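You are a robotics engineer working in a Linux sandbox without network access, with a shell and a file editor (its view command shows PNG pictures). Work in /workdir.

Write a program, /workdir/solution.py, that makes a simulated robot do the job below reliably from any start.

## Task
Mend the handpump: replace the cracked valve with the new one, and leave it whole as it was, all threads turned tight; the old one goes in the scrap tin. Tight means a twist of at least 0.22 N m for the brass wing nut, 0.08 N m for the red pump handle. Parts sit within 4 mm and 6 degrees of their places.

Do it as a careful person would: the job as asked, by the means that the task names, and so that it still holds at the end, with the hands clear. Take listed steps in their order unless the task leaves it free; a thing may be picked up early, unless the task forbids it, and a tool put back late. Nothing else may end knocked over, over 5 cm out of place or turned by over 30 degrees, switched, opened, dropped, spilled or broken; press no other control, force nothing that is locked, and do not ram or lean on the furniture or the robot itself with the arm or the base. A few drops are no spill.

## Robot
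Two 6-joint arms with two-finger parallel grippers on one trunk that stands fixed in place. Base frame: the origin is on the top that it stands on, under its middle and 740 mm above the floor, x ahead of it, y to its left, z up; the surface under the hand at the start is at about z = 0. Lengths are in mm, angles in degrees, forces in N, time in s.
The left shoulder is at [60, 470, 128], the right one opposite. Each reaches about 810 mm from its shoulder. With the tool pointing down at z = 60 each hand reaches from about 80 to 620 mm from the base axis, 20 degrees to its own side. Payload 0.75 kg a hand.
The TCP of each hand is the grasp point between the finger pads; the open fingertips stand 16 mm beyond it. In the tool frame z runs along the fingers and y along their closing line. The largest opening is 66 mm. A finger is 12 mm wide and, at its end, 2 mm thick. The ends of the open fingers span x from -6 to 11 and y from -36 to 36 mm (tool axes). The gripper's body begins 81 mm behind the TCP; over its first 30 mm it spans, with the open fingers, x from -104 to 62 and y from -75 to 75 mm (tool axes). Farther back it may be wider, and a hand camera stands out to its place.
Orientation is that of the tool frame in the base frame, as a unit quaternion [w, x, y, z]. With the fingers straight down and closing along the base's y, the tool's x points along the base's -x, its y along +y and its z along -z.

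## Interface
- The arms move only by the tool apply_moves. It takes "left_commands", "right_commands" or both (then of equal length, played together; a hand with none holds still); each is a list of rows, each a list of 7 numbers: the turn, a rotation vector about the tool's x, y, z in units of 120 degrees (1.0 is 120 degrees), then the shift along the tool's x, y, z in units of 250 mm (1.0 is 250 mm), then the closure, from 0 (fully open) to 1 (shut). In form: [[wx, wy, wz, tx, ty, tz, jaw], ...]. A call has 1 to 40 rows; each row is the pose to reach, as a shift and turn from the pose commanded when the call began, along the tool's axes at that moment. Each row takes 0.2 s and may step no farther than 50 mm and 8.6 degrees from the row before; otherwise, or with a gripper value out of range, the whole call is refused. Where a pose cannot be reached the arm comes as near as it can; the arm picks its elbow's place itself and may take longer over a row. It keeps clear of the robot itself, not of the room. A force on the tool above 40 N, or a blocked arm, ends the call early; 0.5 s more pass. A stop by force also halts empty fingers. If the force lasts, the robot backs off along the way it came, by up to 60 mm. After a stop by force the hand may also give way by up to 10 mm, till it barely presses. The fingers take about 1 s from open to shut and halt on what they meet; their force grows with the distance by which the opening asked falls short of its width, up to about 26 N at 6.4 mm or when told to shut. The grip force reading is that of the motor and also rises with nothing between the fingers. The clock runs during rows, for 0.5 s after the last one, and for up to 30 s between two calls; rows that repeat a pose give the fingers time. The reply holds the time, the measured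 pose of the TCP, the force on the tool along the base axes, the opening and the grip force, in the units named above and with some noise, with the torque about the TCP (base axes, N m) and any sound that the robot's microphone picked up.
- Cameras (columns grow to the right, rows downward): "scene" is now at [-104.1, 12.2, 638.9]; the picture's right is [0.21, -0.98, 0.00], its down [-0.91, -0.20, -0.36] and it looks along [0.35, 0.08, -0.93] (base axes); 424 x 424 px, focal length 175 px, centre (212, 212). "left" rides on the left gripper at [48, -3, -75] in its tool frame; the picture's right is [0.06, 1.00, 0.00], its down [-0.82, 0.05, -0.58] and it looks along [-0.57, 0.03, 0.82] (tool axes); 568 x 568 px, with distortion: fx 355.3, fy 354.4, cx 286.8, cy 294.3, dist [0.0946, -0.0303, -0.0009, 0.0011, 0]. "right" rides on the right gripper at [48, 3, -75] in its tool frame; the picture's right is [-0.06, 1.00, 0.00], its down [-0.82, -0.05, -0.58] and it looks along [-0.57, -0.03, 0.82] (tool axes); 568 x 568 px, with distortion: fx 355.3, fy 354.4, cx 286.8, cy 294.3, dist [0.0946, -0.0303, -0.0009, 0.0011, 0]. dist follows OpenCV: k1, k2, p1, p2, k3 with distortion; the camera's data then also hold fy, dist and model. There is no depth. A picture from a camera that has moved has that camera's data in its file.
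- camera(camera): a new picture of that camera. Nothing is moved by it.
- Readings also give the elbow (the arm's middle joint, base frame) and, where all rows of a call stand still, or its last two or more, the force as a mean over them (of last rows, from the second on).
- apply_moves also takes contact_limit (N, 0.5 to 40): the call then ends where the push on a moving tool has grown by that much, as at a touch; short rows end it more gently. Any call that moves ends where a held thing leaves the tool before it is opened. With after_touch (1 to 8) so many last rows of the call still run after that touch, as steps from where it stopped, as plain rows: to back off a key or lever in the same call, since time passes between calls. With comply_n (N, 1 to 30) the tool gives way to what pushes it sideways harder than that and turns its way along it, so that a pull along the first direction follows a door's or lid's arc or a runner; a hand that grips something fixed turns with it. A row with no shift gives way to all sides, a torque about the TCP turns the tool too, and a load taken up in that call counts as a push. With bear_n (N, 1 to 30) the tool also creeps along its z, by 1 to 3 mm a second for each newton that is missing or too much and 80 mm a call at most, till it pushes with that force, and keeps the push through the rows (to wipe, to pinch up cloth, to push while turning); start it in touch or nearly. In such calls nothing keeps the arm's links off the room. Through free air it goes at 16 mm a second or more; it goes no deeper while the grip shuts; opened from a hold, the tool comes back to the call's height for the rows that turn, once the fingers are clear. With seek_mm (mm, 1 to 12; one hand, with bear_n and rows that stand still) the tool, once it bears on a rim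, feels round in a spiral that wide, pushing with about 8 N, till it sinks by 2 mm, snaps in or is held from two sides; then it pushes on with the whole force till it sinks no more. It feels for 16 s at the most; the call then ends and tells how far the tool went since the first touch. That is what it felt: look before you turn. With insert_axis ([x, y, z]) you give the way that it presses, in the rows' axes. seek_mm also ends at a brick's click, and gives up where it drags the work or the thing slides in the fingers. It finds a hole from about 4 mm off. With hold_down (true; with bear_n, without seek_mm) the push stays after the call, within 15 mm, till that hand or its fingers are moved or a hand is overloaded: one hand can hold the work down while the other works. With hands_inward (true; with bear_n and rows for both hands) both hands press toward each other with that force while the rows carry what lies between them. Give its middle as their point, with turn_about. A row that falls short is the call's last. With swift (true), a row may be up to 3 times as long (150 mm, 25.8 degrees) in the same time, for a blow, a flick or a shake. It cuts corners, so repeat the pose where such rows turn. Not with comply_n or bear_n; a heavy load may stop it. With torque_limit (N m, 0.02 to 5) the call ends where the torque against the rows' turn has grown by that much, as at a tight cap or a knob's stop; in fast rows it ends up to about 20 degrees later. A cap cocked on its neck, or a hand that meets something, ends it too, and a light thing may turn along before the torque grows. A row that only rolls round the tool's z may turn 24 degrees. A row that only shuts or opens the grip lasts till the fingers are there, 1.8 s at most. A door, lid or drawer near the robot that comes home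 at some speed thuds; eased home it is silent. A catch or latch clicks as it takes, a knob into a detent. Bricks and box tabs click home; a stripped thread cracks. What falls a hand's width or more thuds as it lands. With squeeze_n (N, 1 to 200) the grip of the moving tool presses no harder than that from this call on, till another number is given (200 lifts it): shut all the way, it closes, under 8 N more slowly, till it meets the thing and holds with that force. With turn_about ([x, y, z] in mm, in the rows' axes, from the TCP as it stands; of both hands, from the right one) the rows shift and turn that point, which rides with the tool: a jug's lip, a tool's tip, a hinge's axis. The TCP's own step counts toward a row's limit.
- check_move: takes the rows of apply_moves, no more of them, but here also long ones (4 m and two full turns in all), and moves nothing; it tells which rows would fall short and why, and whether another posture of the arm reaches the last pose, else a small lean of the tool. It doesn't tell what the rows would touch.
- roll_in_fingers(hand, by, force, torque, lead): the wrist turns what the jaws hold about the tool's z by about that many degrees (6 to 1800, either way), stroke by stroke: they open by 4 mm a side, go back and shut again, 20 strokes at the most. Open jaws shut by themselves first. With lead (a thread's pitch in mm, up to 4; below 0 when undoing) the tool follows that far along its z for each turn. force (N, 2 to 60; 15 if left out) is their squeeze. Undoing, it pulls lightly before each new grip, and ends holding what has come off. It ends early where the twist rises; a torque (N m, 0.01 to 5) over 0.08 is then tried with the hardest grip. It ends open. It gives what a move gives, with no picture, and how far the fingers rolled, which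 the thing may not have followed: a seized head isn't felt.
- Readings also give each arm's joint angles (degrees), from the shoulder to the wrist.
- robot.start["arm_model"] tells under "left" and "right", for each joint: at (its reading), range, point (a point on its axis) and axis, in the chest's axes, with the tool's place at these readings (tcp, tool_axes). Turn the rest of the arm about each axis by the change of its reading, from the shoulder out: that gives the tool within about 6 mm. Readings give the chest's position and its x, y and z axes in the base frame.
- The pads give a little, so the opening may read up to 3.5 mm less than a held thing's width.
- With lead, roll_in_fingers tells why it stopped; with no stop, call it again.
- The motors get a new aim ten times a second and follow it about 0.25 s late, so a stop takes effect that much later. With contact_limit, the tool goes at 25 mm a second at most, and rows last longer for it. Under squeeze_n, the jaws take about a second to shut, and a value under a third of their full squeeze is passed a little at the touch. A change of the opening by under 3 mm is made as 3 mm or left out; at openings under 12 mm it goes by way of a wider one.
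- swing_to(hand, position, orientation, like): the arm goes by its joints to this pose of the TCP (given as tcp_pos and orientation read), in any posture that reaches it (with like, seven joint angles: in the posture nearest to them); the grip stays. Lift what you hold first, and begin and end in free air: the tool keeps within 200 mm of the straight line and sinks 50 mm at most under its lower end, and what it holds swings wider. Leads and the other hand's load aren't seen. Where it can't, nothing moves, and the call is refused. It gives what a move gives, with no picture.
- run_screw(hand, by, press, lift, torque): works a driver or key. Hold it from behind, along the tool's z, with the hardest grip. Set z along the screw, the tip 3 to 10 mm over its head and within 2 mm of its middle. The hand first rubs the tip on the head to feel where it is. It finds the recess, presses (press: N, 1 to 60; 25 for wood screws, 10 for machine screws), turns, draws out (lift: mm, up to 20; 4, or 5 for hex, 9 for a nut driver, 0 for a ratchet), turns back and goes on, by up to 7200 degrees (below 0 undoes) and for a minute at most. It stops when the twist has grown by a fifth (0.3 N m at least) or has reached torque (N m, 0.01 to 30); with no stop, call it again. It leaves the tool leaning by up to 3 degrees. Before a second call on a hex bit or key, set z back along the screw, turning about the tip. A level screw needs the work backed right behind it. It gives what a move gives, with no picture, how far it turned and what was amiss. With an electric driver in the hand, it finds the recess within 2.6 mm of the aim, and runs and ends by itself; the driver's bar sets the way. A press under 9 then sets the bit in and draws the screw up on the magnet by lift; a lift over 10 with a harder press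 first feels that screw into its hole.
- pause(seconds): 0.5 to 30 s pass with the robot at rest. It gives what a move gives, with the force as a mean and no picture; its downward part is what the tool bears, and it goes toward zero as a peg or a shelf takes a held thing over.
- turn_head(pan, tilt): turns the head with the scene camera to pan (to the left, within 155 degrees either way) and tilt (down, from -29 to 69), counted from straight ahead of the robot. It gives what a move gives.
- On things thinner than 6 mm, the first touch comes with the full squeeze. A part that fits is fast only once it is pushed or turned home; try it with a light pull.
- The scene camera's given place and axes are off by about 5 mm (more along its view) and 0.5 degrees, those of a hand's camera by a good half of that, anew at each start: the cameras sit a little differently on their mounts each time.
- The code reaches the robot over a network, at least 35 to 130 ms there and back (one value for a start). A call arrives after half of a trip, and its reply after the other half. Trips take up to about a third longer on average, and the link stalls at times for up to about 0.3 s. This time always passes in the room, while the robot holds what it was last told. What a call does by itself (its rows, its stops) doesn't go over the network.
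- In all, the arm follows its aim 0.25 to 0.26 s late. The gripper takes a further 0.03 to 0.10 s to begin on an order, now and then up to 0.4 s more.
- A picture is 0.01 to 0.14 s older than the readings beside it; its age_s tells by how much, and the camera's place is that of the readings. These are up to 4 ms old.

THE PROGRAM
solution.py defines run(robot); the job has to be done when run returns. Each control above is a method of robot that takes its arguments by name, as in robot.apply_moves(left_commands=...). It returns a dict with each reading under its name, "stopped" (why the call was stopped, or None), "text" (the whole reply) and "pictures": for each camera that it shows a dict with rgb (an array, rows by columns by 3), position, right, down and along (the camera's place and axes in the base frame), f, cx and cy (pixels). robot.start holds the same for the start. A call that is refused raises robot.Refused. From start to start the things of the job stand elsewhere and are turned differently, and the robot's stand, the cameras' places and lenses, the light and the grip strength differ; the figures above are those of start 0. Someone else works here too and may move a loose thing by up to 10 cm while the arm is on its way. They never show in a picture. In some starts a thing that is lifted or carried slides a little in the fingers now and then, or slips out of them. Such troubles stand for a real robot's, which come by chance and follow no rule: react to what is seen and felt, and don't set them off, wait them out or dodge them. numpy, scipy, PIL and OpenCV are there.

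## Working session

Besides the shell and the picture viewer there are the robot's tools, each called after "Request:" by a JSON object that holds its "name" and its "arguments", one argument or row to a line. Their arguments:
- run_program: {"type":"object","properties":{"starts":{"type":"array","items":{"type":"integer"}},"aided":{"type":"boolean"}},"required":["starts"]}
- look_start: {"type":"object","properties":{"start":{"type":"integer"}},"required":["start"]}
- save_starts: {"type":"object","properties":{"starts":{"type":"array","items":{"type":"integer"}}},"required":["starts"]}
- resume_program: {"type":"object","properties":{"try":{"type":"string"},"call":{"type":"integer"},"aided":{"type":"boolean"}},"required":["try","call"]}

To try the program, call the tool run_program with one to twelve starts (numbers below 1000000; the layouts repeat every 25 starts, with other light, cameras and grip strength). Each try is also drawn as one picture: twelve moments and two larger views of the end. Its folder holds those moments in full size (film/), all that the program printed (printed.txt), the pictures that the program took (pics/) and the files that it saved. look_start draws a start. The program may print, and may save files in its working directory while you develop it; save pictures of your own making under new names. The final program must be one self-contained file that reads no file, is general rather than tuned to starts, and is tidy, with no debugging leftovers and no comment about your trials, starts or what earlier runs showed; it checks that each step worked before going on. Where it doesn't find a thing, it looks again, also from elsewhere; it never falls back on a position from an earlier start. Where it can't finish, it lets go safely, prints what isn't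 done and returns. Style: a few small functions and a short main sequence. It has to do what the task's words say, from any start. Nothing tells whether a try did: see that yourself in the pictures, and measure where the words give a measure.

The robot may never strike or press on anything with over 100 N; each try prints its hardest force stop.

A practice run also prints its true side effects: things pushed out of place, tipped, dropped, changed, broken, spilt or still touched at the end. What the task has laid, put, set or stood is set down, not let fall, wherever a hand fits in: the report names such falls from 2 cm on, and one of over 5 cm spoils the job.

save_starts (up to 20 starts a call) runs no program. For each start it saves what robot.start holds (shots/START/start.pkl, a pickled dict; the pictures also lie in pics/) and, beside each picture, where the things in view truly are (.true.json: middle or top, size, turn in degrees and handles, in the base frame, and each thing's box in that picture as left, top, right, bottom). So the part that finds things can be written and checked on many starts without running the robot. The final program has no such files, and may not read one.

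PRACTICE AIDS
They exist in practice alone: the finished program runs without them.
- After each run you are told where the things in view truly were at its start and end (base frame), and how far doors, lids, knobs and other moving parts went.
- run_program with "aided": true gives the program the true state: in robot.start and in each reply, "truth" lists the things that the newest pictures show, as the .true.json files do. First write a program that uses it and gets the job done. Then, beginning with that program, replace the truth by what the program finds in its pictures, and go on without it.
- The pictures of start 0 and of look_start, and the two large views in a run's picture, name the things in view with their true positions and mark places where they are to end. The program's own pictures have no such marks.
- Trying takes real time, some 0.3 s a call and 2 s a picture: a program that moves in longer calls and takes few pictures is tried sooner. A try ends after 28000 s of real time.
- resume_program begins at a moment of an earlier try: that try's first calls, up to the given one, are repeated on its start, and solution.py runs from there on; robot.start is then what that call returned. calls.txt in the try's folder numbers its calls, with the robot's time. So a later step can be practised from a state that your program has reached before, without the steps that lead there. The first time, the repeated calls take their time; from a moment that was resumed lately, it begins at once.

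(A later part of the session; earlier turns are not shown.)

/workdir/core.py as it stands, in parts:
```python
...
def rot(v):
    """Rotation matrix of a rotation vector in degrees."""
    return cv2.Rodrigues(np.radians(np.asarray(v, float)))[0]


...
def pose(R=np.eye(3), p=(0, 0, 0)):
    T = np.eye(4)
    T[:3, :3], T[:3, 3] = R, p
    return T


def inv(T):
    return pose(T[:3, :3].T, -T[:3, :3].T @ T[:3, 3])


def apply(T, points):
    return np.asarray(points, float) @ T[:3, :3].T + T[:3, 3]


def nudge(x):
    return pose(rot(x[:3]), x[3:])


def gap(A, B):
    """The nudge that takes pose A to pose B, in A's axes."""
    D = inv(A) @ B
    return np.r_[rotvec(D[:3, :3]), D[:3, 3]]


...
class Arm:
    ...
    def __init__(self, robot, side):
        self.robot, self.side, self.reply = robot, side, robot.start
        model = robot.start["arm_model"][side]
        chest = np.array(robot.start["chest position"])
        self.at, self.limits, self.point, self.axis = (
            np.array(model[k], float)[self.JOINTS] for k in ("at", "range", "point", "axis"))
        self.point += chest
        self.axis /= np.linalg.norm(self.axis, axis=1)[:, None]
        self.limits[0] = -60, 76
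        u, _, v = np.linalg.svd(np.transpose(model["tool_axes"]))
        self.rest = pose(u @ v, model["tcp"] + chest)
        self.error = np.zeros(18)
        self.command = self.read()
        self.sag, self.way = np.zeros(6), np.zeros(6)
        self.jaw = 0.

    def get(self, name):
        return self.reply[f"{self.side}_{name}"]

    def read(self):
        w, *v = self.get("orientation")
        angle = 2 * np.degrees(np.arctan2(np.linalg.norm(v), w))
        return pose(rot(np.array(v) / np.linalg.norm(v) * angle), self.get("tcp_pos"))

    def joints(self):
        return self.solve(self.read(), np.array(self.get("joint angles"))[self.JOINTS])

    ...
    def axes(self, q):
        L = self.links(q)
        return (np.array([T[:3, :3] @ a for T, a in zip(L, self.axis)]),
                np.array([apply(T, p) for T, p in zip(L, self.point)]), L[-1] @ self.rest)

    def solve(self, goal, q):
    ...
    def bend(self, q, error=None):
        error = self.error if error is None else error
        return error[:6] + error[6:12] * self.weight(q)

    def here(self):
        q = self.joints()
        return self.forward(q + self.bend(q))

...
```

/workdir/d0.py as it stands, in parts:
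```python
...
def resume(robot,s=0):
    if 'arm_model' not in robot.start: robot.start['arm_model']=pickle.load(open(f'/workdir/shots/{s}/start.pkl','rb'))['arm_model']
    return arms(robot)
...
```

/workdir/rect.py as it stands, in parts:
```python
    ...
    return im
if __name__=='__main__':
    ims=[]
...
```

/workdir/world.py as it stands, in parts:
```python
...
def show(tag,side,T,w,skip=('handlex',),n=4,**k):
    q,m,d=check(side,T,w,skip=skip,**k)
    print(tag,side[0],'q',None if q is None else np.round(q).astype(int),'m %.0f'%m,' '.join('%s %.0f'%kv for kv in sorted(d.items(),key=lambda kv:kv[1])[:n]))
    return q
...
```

View /workdir/v/a.png

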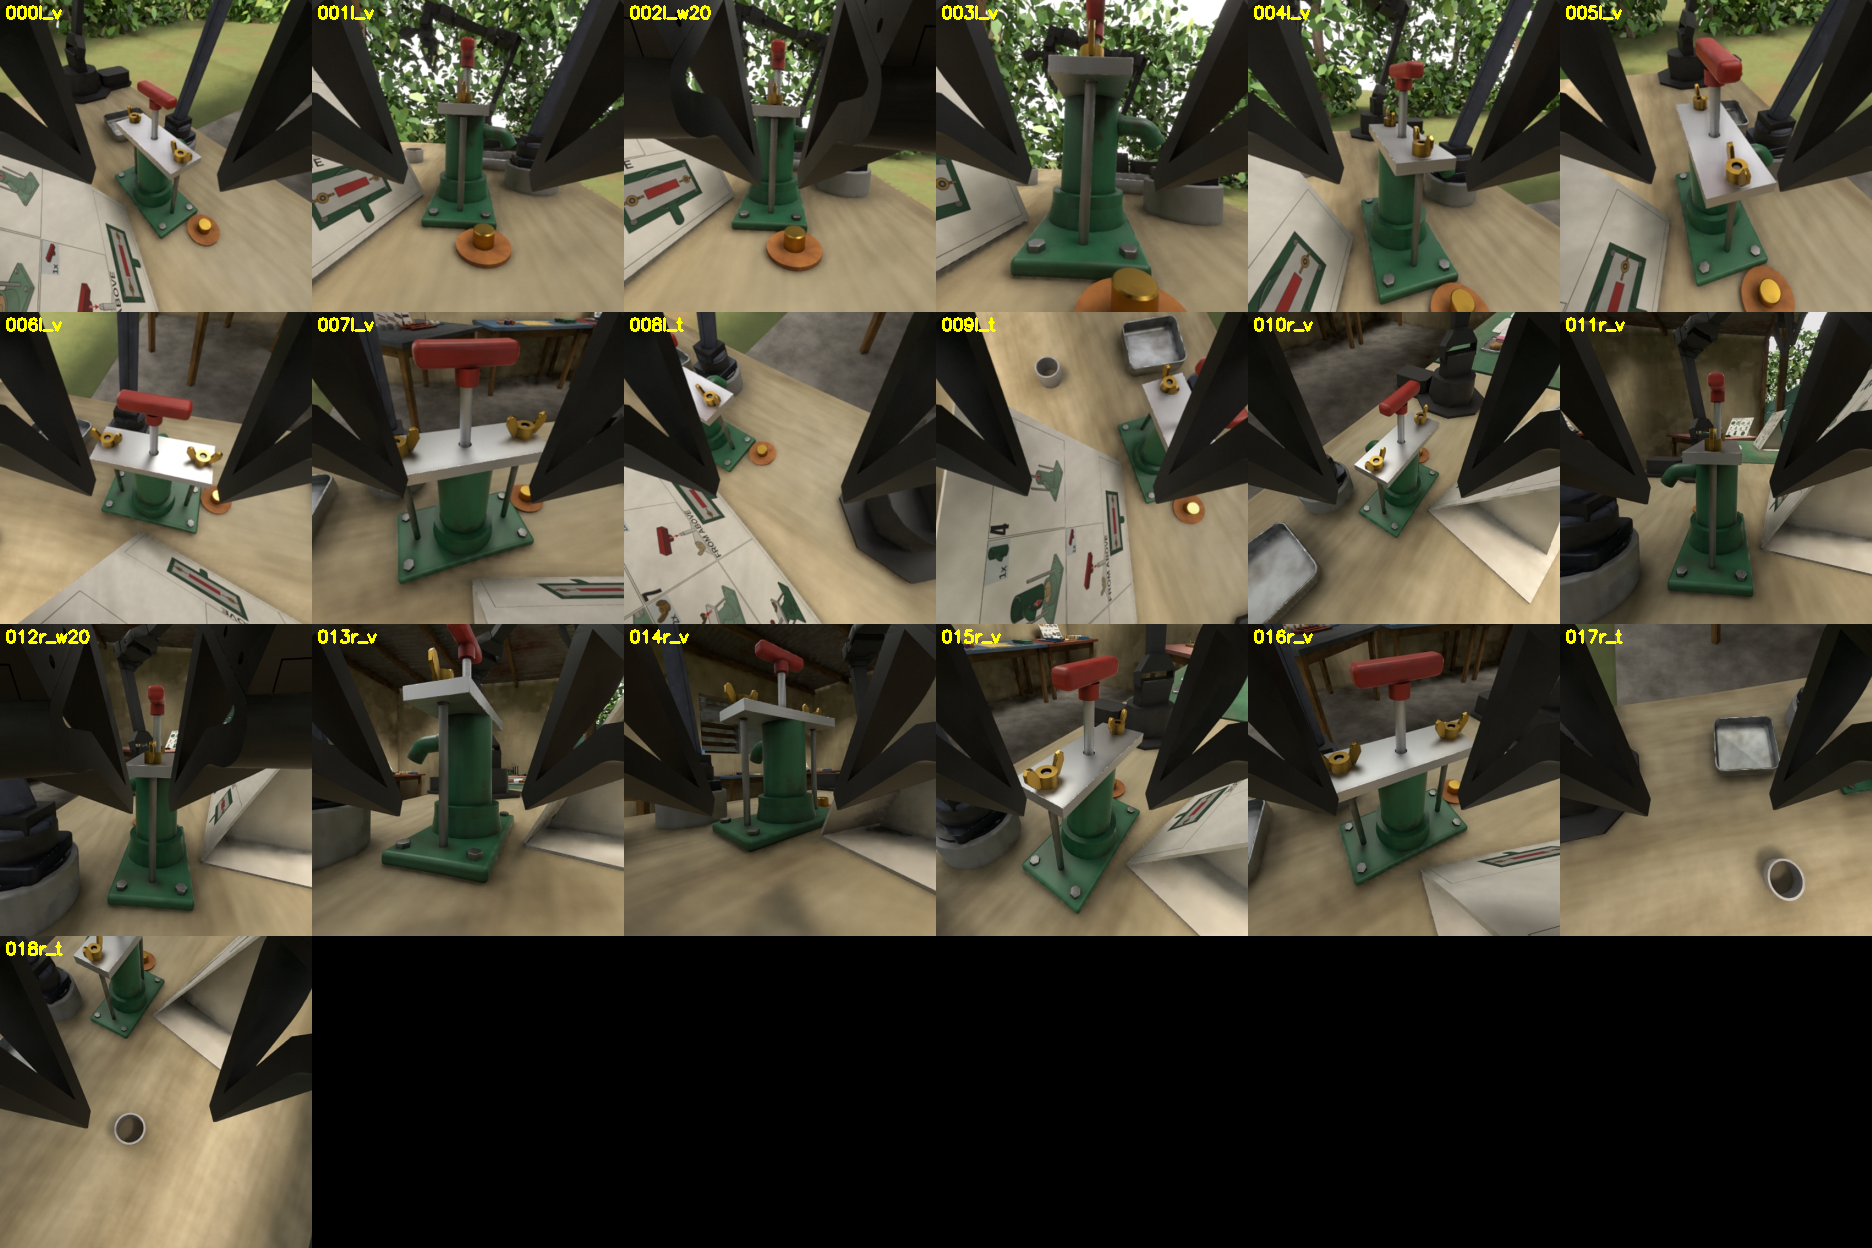

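View /workdir/v/b.png

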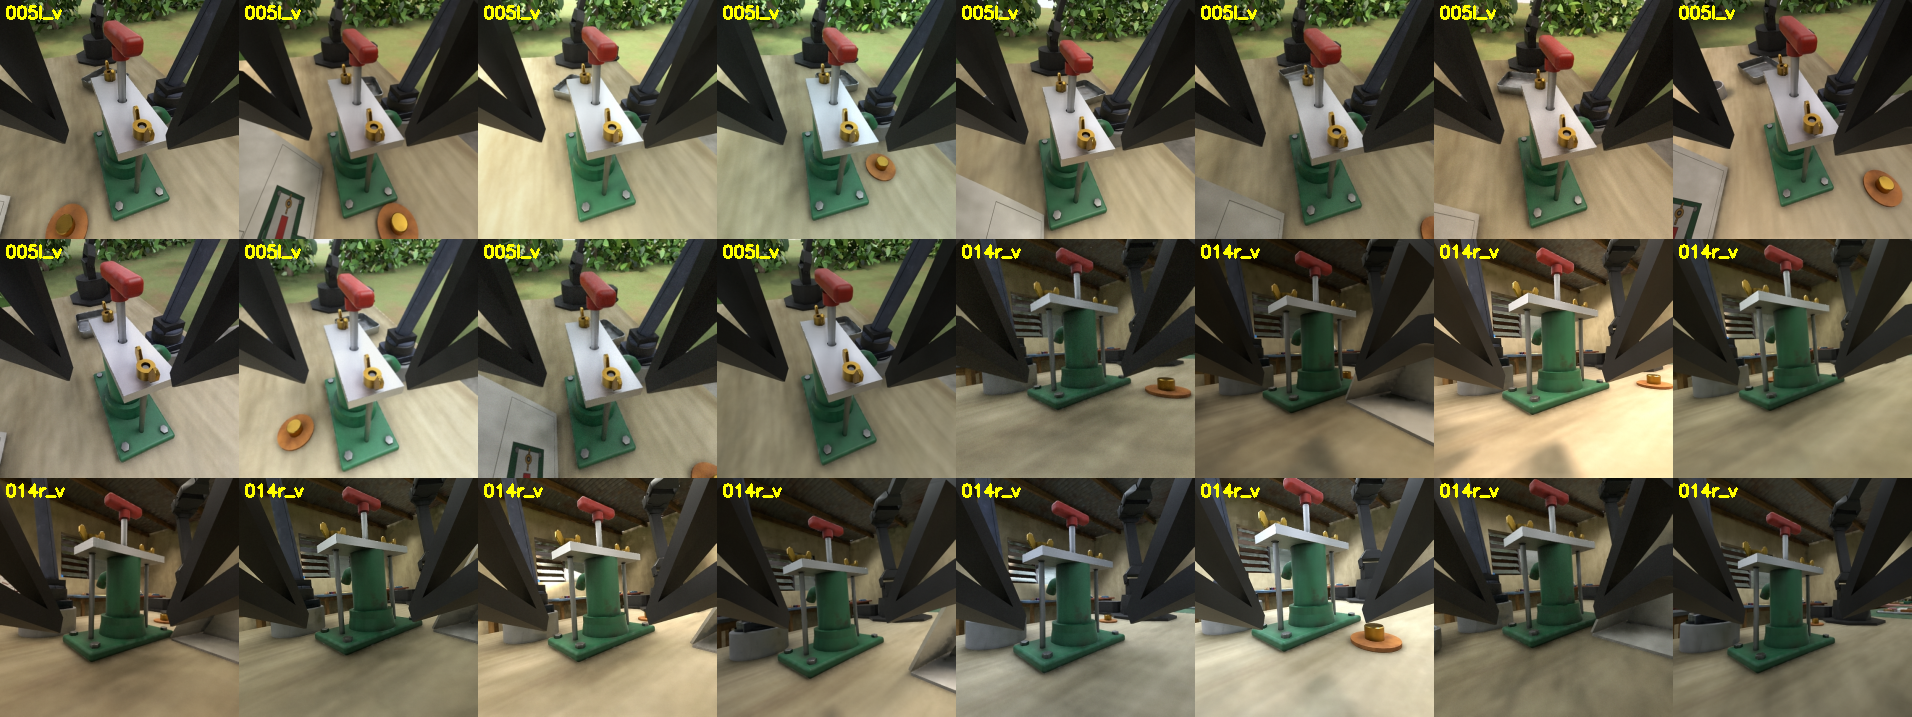

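```bash
cd /workdir && cat > see.py <<'E'
from core import *
from scipy.spatial import ConvexHull


# ---------------------------------------------------------------- shapes

class Solid:
    """A convex body: its faces, and its edges with the two faces that meet at each."""

    def __init__(self, points, colour=None):
        hull = ConvexHull(points)
        self.points, self.colour = hull.points[hull.vertices], colour
        self.planes = np.unique(hull.equations.round(4), axis=0)
        i, k = np.nonzero(hull.neighbors > np.arange(len(hull.neighbors))[:, None])
        faces = hull.equations[np.c_[i, hull.neighbors[i, k]]]
        ends = hull.points[hull.simplices[i[:, None], (k[:, None] + [1, 2]) % 3]]
        flatness = (faces[:, 0, :3] * faces[:, 1, :3]).sum(1)
        edge = flatness < .9999
        self.ends, self.faces, self.sharp = ends[edge], faces[edge], flatness[edge] < .5

    def hides(self, eye, points):
        height, rate = self.planes @ np.r_[eye, 1] + .3, (points - eye) @ self.planes[:, :3].T
        meet = -height / np.where(rate == 0, 1e-9, rate)
        enter, leave = np.where(rate < 0, meet, 0).max(1), np.where(rate < 0, 1, meet).min(1)
        return np.maximum(enter, 0) < np.minimum(leave, 1)


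def lathe(profile, colour=None, x=0, y=0, n=40):
    """A round body from (radius, height) pairs."""
    turns = np.arange(n) * 2 * np.pi / n
    return Solid([[x + r * np.cos(a), y + r * np.sin(a), z] for r, z in profile for a in turns], colour)


def block(x, y, low, high, colour=None, r=0.):
    """A box of half sizes x and y, its edges rounded by r."""
    ball = [rot(Z * a) @ rot(-Y * b) @ X for a in (0, 30, 60, 90) for b in (0, 30, 60, 90)] if r else [0]
    corner = np.array([[x - r, y - r, (high - low) / 2 - r] + r * b * np.ones(3) for b in ball])
    return Solid(np.vstack([corner * [i, j, k] for i in (-1, 1) for j in (-1, 1) for k in (-1, 1)])
                 + Z * (low + high) / 2, colour)


# ---------------------------------------------------------------- pictures

HUES = {"green": (146, 24, .3), "red": (0, 11, .45), "orange": (23, 10, .5), "brass": (42, 13, .55)}


class Picture:
    def __init__(self, data, place, in_front=()):
        self.place, self.rgb, self.in_front = place, data["rgb"], list(in_front)
        self.focus, self.centre = np.array([data["f"], data["fy"]]), np.array([data["cx"], data["cy"]])
        self.dist = np.array(data["dist"], float)
        self.smooth = cv2.GaussianBlur(self.rgb.astype(np.float32), (0, 0), .7)
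        self.hue, self.purity, _ = cv2.split(cv2.cvtColor(self.smooth + 3, cv2.COLOR_RGB2HSV))

    def mask(self, colour):
        hue, spread, purity = HUES[colour]
        return (np.abs((self.hue - hue + 180) % 360 - 180) < spread) & (self.purity > purity)

    def pixels(self, T, points):
        """Where the points of a thing at pose T show."""
        p = apply(inv(self.place) @ T, points)
        x, y = np.moveaxis(p[..., :2] / np.maximum(p[..., 2:], 1), -1, 0)
        k1, k2, p1, p2, k3 = self.dist
        r = np.minimum(x * x + y * y, 1.8)
        g = 1 + r * (k1 + r * (k2 + r * k3))
        return np.stack([x * g + 2 * p1 * x * y + p2 * (r + 2 * x * x),
                         y * g + 2 * p2 * x * y + p1 * (r + 2 * y * y)], -1) * self.focus + self.centre

    def ground(self, pixels, height):
        """The points at this height that the pixels show."""
        K = np.array([[self.focus[0], 0, self.centre[0]], [0, self.focus[1], self.centre[1]], [0, 0, 1]])
        flat = cv2.undistortPoints(np.asarray(pixels, float).reshape(-1, 1, 2), K, self.dist)[:, 0]
        rays, eye = np.c_[flat, np.ones(len(flat))] @ self.place[:3, :3].T, self.place[:3, 3]
        return eye + rays * ((height - eye[2]) / rays[:, 2:])

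    def shows(self, T, points, others):
        """Which points lie in the picture with none of the (pose, shape) others before them."""
        at = self.pixels(T, points)
        seen = ((at > 4) & (at < len(self.rgb) - 5)).all(1)
        for place, shape in [*self.in_front, *others]:
            eye, there = apply(inv(place), self.place[:3, 3]), apply(inv(place) @ T, points)
            for solid in shape:
                seen[seen] = ~solid.hides(eye, there[seen])
        return seen

    def outline(self, T, shape, others, step=4):
        """Points on a shape's visible edges, their outward normals in the picture and the colour inside."""
        eye, points, normals, colours = apply(inv(T), self.place[:3, 3]), [], [], []
        for solid in shape:
            front = solid.faces @ np.r_[eye, 1] > 0
            rim = front[:, 0] != front[:, 1]
            use = rim | front[:, 0] & solid.sharp
            ends, at = solid.ends[use], self.pixels(T, solid.ends[use])
            length = np.cumsum(np.r_[0, np.linalg.norm(at[:, 1] - at[:, 0], axis=1).clip(1e-3, 600)])
            i, part = np.divmod(np.interp(np.arange(step / 2, length[-1], step), length, range(len(length))), 1)
            i = i.astype(int)
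            along = ends[i, 1] - ends[i, 0]
            p = ends[i, 0] + along * part[:, None]
            normal = (self.pixels(T, p + along * .01) - self.pixels(T, p))[:, ::-1] * [1, -1]
            outward = (normal * (self.pixels(T, p) - self.pixels(T, solid.points.mean(0)))).sum(1)
            points.append(p)
            normals.append(normal * (np.sign(outward) / (np.linalg.norm(normal, axis=1) + 1e-12))[:, None])
            colours.append(np.where(rim[use][i], solid.colour or "", ""))
        points, normals, colours = map(np.concatenate, (points, normals, colours))
        seen = self.shows(T, points, [(T, shape), *others])
        return points[seen], normals[seen], colours[seen]

    def edges(self, at, normals, reach, colours=None):
        """How far along each normal the picture has an edge (given colours: where that colour ends)."""
        steps = np.arange(-reach - 1, reach + 1.1, .5 if colours is None else 1)
        line = at[:, None] + normals[:, None] * steps[:, None]

        def sample(image, rows):
            return sum(cv2.remap(image, (line + k * normals[:, None, ::-1] * [1, -1])[rows].astype(np.float32), None,
                                 cv2.INTER_LINEAR, borderMode=cv2.BORDER_REPLICATE) for k in (-1.5, 0, 1.5)) / 3

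        if colours is None:
            profile = sample(self.smooth, slice(None))
            slope = np.linalg.norm(profile[:, 2:] - profile[:, :-2], axis=2)
        else:
            slope = np.zeros((len(at), len(steps) - 2))
            for colour in set(colours) - {""}:
                profile = sample(cv2.GaussianBlur(self.mask(colour).astype(np.float32), (0, 0), 1.5), colours == colour)
                slope[colours == colour] = 25 * (profile[:, :-2] - profile[:, 2:]).clip(0)
        before, middle, after, steps = slope[:, :-2], slope[:, 1:-1], slope[:, 2:], steps[2:-2]
        peak = middle * (middle >= after) * (middle > before)
        best = np.arange(len(at)), np.argmax(np.sqrt(peak) * np.exp(-.75 * (steps / reach) ** 2), 1)
        fine = (before - after)[best] / np.minimum((before + after - 2 * middle)[best], -1e-6) / 2
        return np.where(peak[best] > 4, steps[best[1]] + fine * (steps[1] - steps[0]), np.nan)


def fit(pictures, T, shape, doubt, others=(), rough=(), fine=(6, 4, 3, 2, 2)):
    """Lay a shape on its edges in the pictures, starting at pose T, which may be off by doubt (a nudge).

    Gives the pose, the share of its edges that were found, and how firmly they fix each nudge."""
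    start, prior = T, np.diag(1 / np.array(doubt, float) ** 2)
    for i, reach in enumerate([*rough, *fine]):
        slopes, misses = [np.zeros((0, 6))], [[]]
        for picture in pictures:
            points, normals, colours = picture.outline(T, shape, others)
            if len(points):
                at = picture.pixels(T, points)
                misses.append(picture.edges(at, normals, reach, colours if i < len(rough) else None))
                slopes.append(np.stack([((picture.pixels(T @ nudge(e), points) - at) * normals).sum(1) * 1e3
                                        for e in np.eye(6) * 1e-3], 1))
        J, miss, step = np.vstack(slopes), np.nan_to_num(np.concatenate(misses), nan=1e3), np.zeros(6)
        for k in range(6):
            weight = 1 / (1 + ((miss - J @ step) / (reach / min(k + 1, 4))) ** 2) ** 2 / (2 + reach ** 2 / 4)
            firm = J.T @ (J * weight[:, None])
            step = np.linalg.solve(firm + prior, J.T @ (weight * miss) - prior @ gap(start, T))
        T = T @ nudge(step)
    return T, (np.abs(miss - J @ step) < 1).sum() / max(len(miss), 30), firm
E
cat > dv.py <<'E'
# offline helpers
from see import *
import pickle,glob,os
np.set_printoptions(precision=2,suppress=True,linewidth=170)
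class Rb: pass
def armof(run,side):
    rb=Rb();rb.start=pickle.load(open(run+'/start.pk','rb'));return Arm(rb,side)
def camof(p): 
    u,_,v=np.linalg.svd(np.c_[p['right'],p['down'],p['along']]);return pose(u@v,p['position'])
def load(f,A=None):
    d=pickle.load(open(f,'rb'));A=A or armof(os.path.dirname(f),d['side']);A.reply=d['last']
    M=inv(A.read())@camof(d['pic']);return d,A,M
def draw(p,items,k=1.,flip=True,crop=None,text=''):
    im=cv2.resize(p.rgb[:,:,::-1],None,fx=k,fy=k,interpolation=cv2.INTER_CUBIC if k>1 else cv2.INTER_AREA)
    for n,(T,shape) in enumerate(items):
        P,_,_=p.outline(T,shape,[it for j,it in enumerate(items) if j!=n],step=5/k)
        for u in p.pixels(T,P): cv2.circle(im,tuple((((u+.5)*k-.5)*16).astype(int)),12,[(255,0,255),(255,255,0),(0,255,255)][n%3],-1,cv2.LINE_AA,4)
    if crop is not None:
        c,h=crop;c=(np.array(c)*k).astype(int);h=int(h*k);im=cv2.copyMakeBorder(im,h,h,h,h,0);c=c.clip(0,len(im)-2*h);im=im[c[1]:c[1]+2*h,c[0]:c[0]+2*h]
    im=np.ascontiguousarray(im[::-1,::-1] if flip else im);cv2.putText(im,text,(4,16),0,.5,(0,255,255),1);return im
def grid(ims,cols,out='/workdir/v/a.png'):
    ims=list(ims);h=max(i.shape[0] for i in ims);w=max(i.shape[1] for i in ims)
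    ims=[cv2.copyMakeBorder(i,0,h-i.shape[0],0,w-i.shape[1],0) for i in ims]
    while len(ims)%cols: ims.append(ims[0]*0)
    cv2.imwrite(out,np.vstack([np.hstack(ims[i:i+cols]) for i in range(0,len(ims),cols)]))
E
cat > t1.py <<'E'
from dv import *
ims=[]
for f in ('017_start12/009l_t','017_start4/018r_t','017_start12/002l_w20'):
    d,A,M=load('runs/'+f+'.pkl');p=Picture(d['pic'],M);w=A.get('grip_width')
    def finger(s,w):
        return Solid([[x,s*(w/2+y),z] for z,xs,ys in((16,(-1.5,8.5),(0,2)),(-50,(-30,30),(4,25))) for x in xs for y in ys])
    ims.append(draw(p,[(np.eye(4),[finger(1,w),finger(-1,w)])],1.15,text=str(w)))
    print(gap(np.eye(4),M))
grid(ims,3)
E
python3 t1.py
```

```text
[-27.88 -26.43  83.55  47.67  -2.38 -75.3 ]
[-26.95 -28.52  90.36  47.86   1.64 -74.55]
[-28.   -26.33  83.63  48.02  -2.52 -75.84]
```

View /workdir/v/a.png

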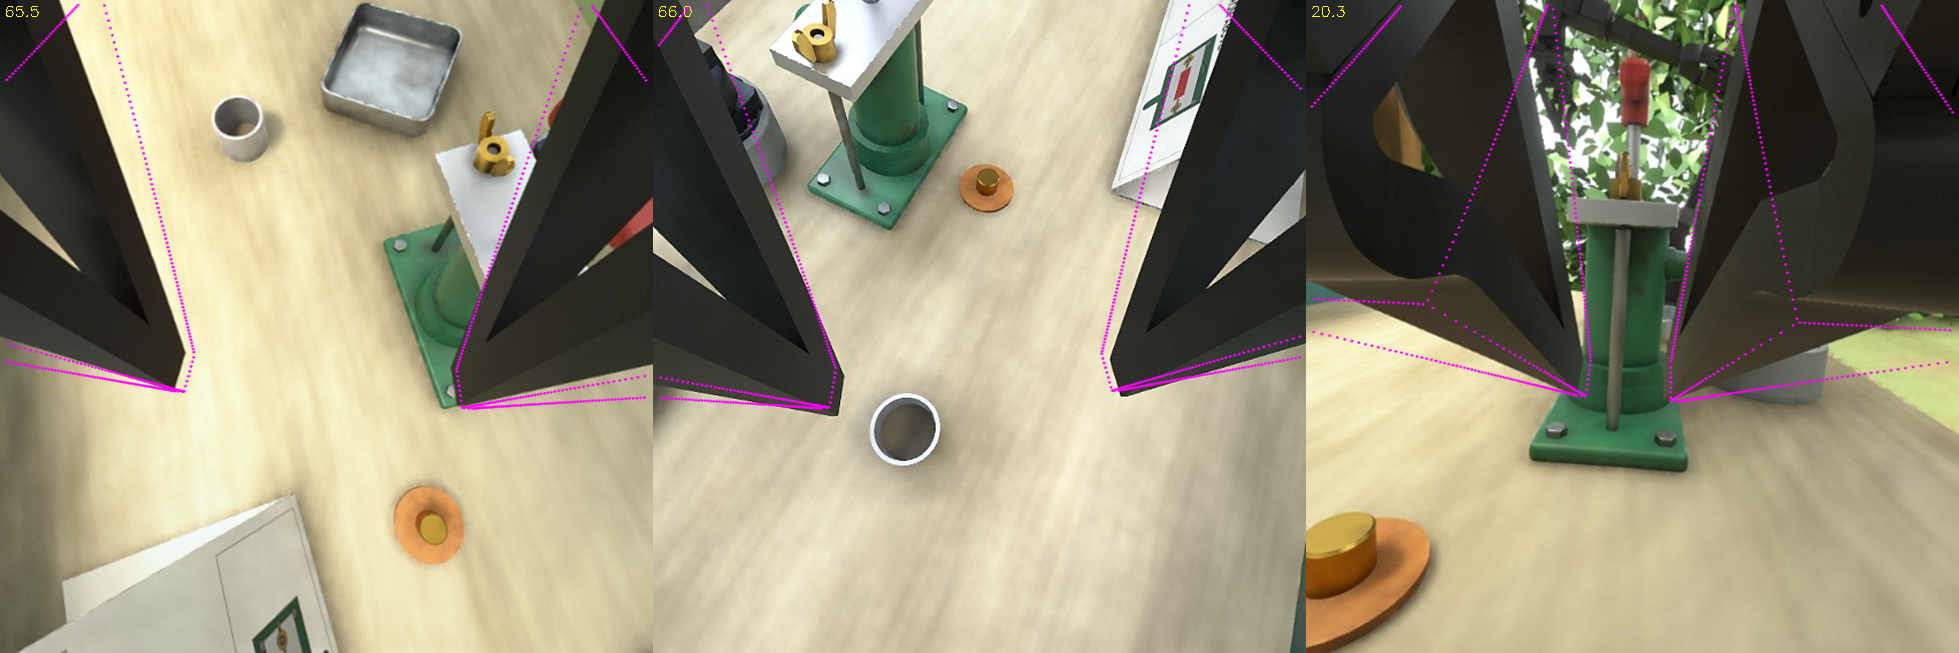

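```bash
cd /workdir && cat > parts.py <<'E'
from see import *

STUD = 60
BASE = [block(43.75, 84, 0, 10.7, "green", 2.5), lathe([(39.7, 10.7), (36.9, 40.5)], "green"),
        *[lathe([(4, 10.7), (4, 155)], y=y, n=20) for y in (-STUD, STUD)]]
BARREL = [lathe([(29, 35), (29, 135)], "green")]
PLATE = [block(29, 75, 135, 147)]
HANDLE = [lathe([(5, 67), (5, 201)], n=20), lathe([(9, 201), (9, 214)], "red", n=20), block(9, 36, 213.5, 228, "red", 4)]
HUBS = [lathe([(9, 147), (9, 159)], "brass", y=y, n=20) for y in (-STUD, STUD)]
PUMP = BASE + BARREL + PLATE + HANDLE + HUBS


def fingers(width, spare=0.):
    return [Solid([[x, s * (width / 2 + y), z + spare] for z, xs, ys in ((16, (-1.5, 8.5), (0, 2)), (-50, (-24, 24), (6, 25)))
                   for x in (xs[0] - spare, xs[1] + spare) for y in (ys[0] - spare, ys[1] + spare)]) for s in (-1, 1)]


def carry(T):
    """The matrix that takes a nudge of frame T into the axes that T is given in."""
    R = T[:3, :3]
    return np.block([[R, 0 * R], [np.radians(np.cross(T[:3, 3], R.T).T), R]])
E
cat > t2.py <<'E'
from dv import *
from parts import *
import sys,time
DOUBT=np.r_[1,1,1,2,2,2,.01,.2,.3,.5,.5,.01,.3,.3,.3,3,3,3]
MID=pose(p=[0,0,110])
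class Cal:
    def __init__(s,arms): s.arms=arms;s.seen=[];s.x=np.zeros(3);s.cov=None
    @property
    def pump(s): return pose(rot(Z*s.x[0]),[s.x[1],s.x[2],0])
    def slopes(s,A,q):
        true=q+A.bend(q);axes,points,T=A.axes(true);C=T@A.mount@nudge(A.error[12:])
        tw=carry(inv(s.pump))@np.c_[axes,np.radians(np.cross(points,axes))].T
        J=np.zeros((6,39));o=18*s.arms.index(A)
        J[:,o:o+18]=-np.c_[tw,tw*A.weight(q),carry(inv(s.pump)@C)];J[2,36]=1;J[3:,37:]=s.pump[:2,:3].T
        return C,J
    def adjust(s):
        for _ in range(3):
            x=np.r_[s.arms[0].error,s.arms[1].error,s.x];H=np.diag(1/np.r_[DOUBT,DOUBT,1e3,1e3,1e3]**2);g=-H@x;s.res=[]
            for A,q,rel,W in s.seen:
                C,J=s.slopes(A,q);m=gap(s.pump,C@rel);H=H+J.T@W@J;g=g+J.T@W@m;s.res.append((m@W@m,carry(inv(MID))@m))
            x=x+np.linalg.solve(H,g);s.arms[0].error,s.arms[1].error,s.x=x[:18],x[18:36],x[36:]
        s.cov=np.linalg.inv(H)
def run(run,ims,verbose=False):
    arms=[armof(run,k) for k in('left','right')];K=Cal(arms);K.x=np.array([0,130,80.])
    st=pickle.load(open(run+'/start.pk','rb'));out=[];keep=[]
    for A in arms: A.mount=inv(A.read())@camof(st['pictures'][A.side])
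    for f in sorted(glob.glob(run+'/*_v.pkl')):
        A=arms['r_' in f[-8:]];d,_,M=load(f,A);q=A.joints();C,J=K.slopes(A,q)
        p=Picture(d['pic'],C,[(A.here(),fingers(A.get('grip_width'),3))])
        shape=[Solid(x.points-Z*110,x.colour) for x in PUMP] if 'shape' not in globals() else shape
        T,share,firm=fit([p],K.pump@MID,shape,[4,4,4,20,20,20],rough=(45,30,20,12,8))
        out.append(share);T=T@inv(MID)
        if verbose: ims.append(draw(p,[(T,PUMP)],.6,text='%s %.2f'%(f[-14:],share)))
        W=np.linalg.inv(np.linalg.inv(firm+1e-4*np.eye(6))+np.diag([.1,.1,.1,.2,.2,.2])**2);B=carry(inv(MID));W=B.T@W@B
        K.seen.append((A,q,inv(C)@T,W));K.adjust();keep.append((f,inv(T)@C))
    print(run[-7:],np.array(out),'chi',np.array([r[0] for r in K.res]).round(0),K.x)
    pickle.dump((keep,[A.error for A in arms],K.x),open(run+'/cal.pk','wb'))
    return K
if __name__=='__main__':
    ims=[];Ks=[];t0=time.time()
    for r in sorted(glob.glob('runs/017_start*')): Ks.append(run(r,ims,r.endswith('t10')))
    grid(ims,5);print(time.time()-t0)
    E=np.array([A.error for K in Ks for A in K.arms]);print(E.mean(0),E.std(0),sep='\n')
    print(np.array([[r[1] for r in K.res] for K in Ks]).mean(0));print(np.array([[r[1] for r in K.res] for K in Ks]).std(0).mean(0))
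E
python3 t2.py
```

```text
_start1 [0.92 0.81 0.53 0.83 0.84 0.86 0.87 0.87 0.74 0.79 0.8  0.82 0.84] chi [  7.  41. 114.  31.  18.  13.   4.  25.  13.   8.  20.  40.   6.] [ -0.41 133.61  81.54]
start10 [0.87 0.57 0.34 0.8  0.8  0.84 0.84 0.89 0.67 0.83 0.57 0.87 0.87] chi [ 97. 237. 673. 348.  57.  50.  61.   9.  71.  45.  79.   7.  13.] [  0.14 133.73  82.95]
start12 [0.89 0.83 0.47 0.85 0.82 0.85 0.82 0.92 0.67 0.6  0.59 0.9  0.63] chi [18. 26. 87. 21. 15. 10. 13. 23. 31. 23. 53. 33. 91.] [  0.29 130.79  82.63]
start13 [0.88 0.81 0.76 0.8  0.82 0.84 0.82 0.91 0.75 0.82 0.81 0.84 0.87] chi [ 1. 13. 15.  4.  5.  3.  2.  3.  1.  3.  1.  5.  2.] [  0.15 126.43  77.17]
start17 [0.89 0.84 0.53 0.85 0.86 0.85 0.86 0.89 0.71 0.61 0.56 0.83 0.87] chi [35. 31. 63. 17. 33.  9. 15. 36. 52. 29. 61. 26. 27.] [  0.29 127.14  80.82]
_start2 [0.9  0.83 0.49 0.83 0.83 0.85 0.82 0.91 0.8  0.79 0.83 0.87 0.86] chi [ 2. 21. 22. 15. 10.  9. 11.  4.  5.  7.  5.  6.  9.] [ -0.41 131.25  81.29]
start21 [0.89 0.66 0.44 0.54 0.83 0.88 0.85 0.92 0.78 0.6  0.87 0.89 0.87] chi [ 12.  85.  18. 140.  35.  51.  34.  10.  43.  88.  24.  18.  16.] [ -0.5  126.66  75.34]
start23 [0.88 0.84 0.7  0.83 0.83 0.86 0.86 0.88 0.77 0.81 0.85 0.88 0.85] chi [ 6. 25.  9. 10. 14. 11.  6.  1.  5.  3.  2.  2.  4.] [  0.26 125.51  84.53]
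_start3 [0.93 0.81 0.74 0.84 0.85 0.84 0.84 0.92 0.8  0.81 0.84 0.89 0.83] chi [ 3. 17. 10. 20.  7.  9. 14.  3.  3.  9.  3.  4. 15.] [ -0.06 136.07  82.63]
_start4 [0.9  0.78 0.71 0.81 0.82 0.84 0.82 0.92 0.85 0.83 0.86 0.9  0.87] chi [ 2. 12. 14.  7.  1.  4.  2.  1.  1.  4.  2.  6.  6.] [  0.68 138.22  79.79]
_start5 [0.89 0.78 0.42 0.82 0.81 0.82 0.77 0.91 0.79 0.76 0.83 0.84 0.83] chi [ 17.  50. 444.  22.  35.   7.  16.  10.   4.   2.   4.  15.   3.] [  0.15 130.36  80.18]
_start9 [0.88 0.85 0.79 0.82 0.82 0.84 0.76 0.9  0.82 0.81 0.83 0.85 0.8 ] chi [ 3. 22. 15.  2.  7. 12.  6.  3.  3.  8.  5.  8.  5.] [ -0.18 128.73  80.12]
20.825822114944458
[ 0.16  0.36 -0.23 -0.9  -0.11 -0.38  0.    0.    0.07 -0.31  0.08  0.   -0.09 -0.   -0.01 -0.17  2.23 -2.5 ]
[0.82 1.09 1.62 2.27 1.33 1.87 0.   0.06 0.32 0.63 0.52 0.   0.28 0.25 0.19 2.05 3.25 4.64]
[[-0.02  0.11 -0.08 -0.28 -0.15  0.57]
 [-0.65  0.07  0.17  0.66  0.54  0.33]
 [ 1.1  -0.12 -0.08 -0.23 -2.09 -0.92]
 [-0.23  0.01  0.26  0.29  0.81  0.43]
 [ 0.11 -0.18 -0.07  0.22  0.48  0.29]
 [ 0.19 -0.13 -0.21 -0.73 -0.12 -0.71]
 [ 0.12 -0.19  0.03  0.05  0.09 -0.11]
 [-0.11 -0.09  0.08 -0.04  0.2  -0.41]
 [ 0.22 -0.03 -0.01  0.03 -0.24  0.09]
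 [-0.22 -0.04 -0.09  0.1   0.27 -0.02]
 [ 0.07  0.25 -0.33 -0.38  0.11 -0.03]
 [ 0.07  0.06  0.06 -0.   -0.04  0.31]
 [-0.03  0.06  0.11 -0.03 -0.05 -0.01]]
[0.33 0.2  0.25 0.47 0.81 0.41]
```

View /workdir/v/a.png

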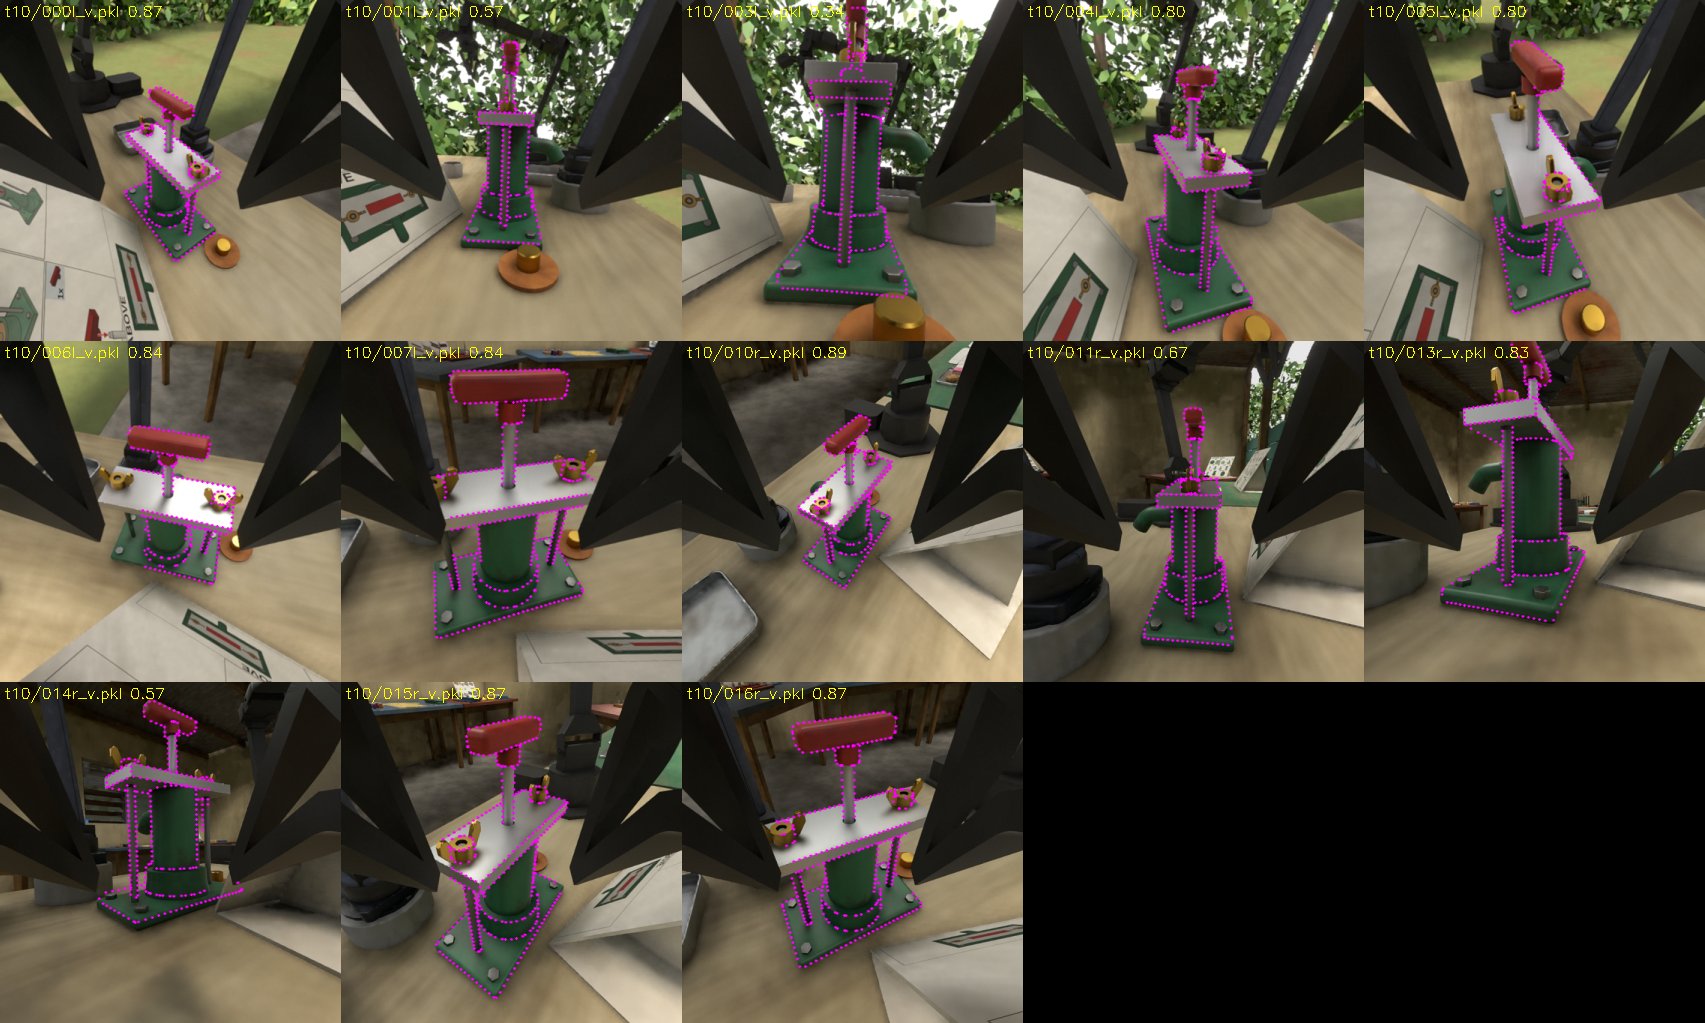

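```bash
cd /workdir && cat > t3.py <<'E'
from dv import *
ims=[]
for s in (10,12,13,21):
  for f in ('003l_v','014r_v','006l_v'):
    d,A,M=load(f'runs/017_start{s}/{f}.pkl');p=Picture(d['pic'],M)
    im=(255*(p.rgb[:,:,::-1]/255.)**.6*.7).astype(np.uint8)
    for c,v in (('green',(0,255,0)),('red',(0,0,255)),('orange',(255,0,255)),('brass',(0,255,255))): im[p.mask(c)]=v
    ims.append(cv2.resize(im[::-1,::-1],None,fx=.56,fy=.56,interpolation=cv2.INTER_AREA))
    if f=='003l_v': print(s,[p.smooth[568-v,568-284].round().tolist() for v in range(440,510,10)])
grid(ims,6)
E
python3 t3.py
```

```text
10 [[36.0, 73.0, 49.0], [40.0, 82.0, 55.0], [42.0, 87.0, 58.0], [44.0, 88.0, 59.0], [58.0, 81.0, 60.0], [30.0, 45.0, 26.0], [26.0, 37.0, 20.0]]
12 [[52.0, 110.0, 74.0], [52.0, 110.0, 73.0], [54.0, 111.0, 75.0], [63.0, 103.0, 73.0], [39.0, 65.0, 40.0], [37.0, 60.0, 37.0], [60.0, 60.0, 44.0]]
13 [[50.0, 57.0, 47.0], [47.0, 56.0, 46.0], [44.0, 54.0, 43.0], [38.0, 50.0, 40.0], [30.0, 43.0, 34.0], [35.0, 81.0, 57.0], [37.0, 84.0, 60.0]]
21 [[59.0, 60.0, 44.0], [53.0, 57.0, 40.0], [44.0, 51.0, 36.0], [36.0, 59.0, 38.0], [49.0, 96.0, 61.0], [51.0, 99.0, 62.0], [56.0, 100.0, 66.0]]
```

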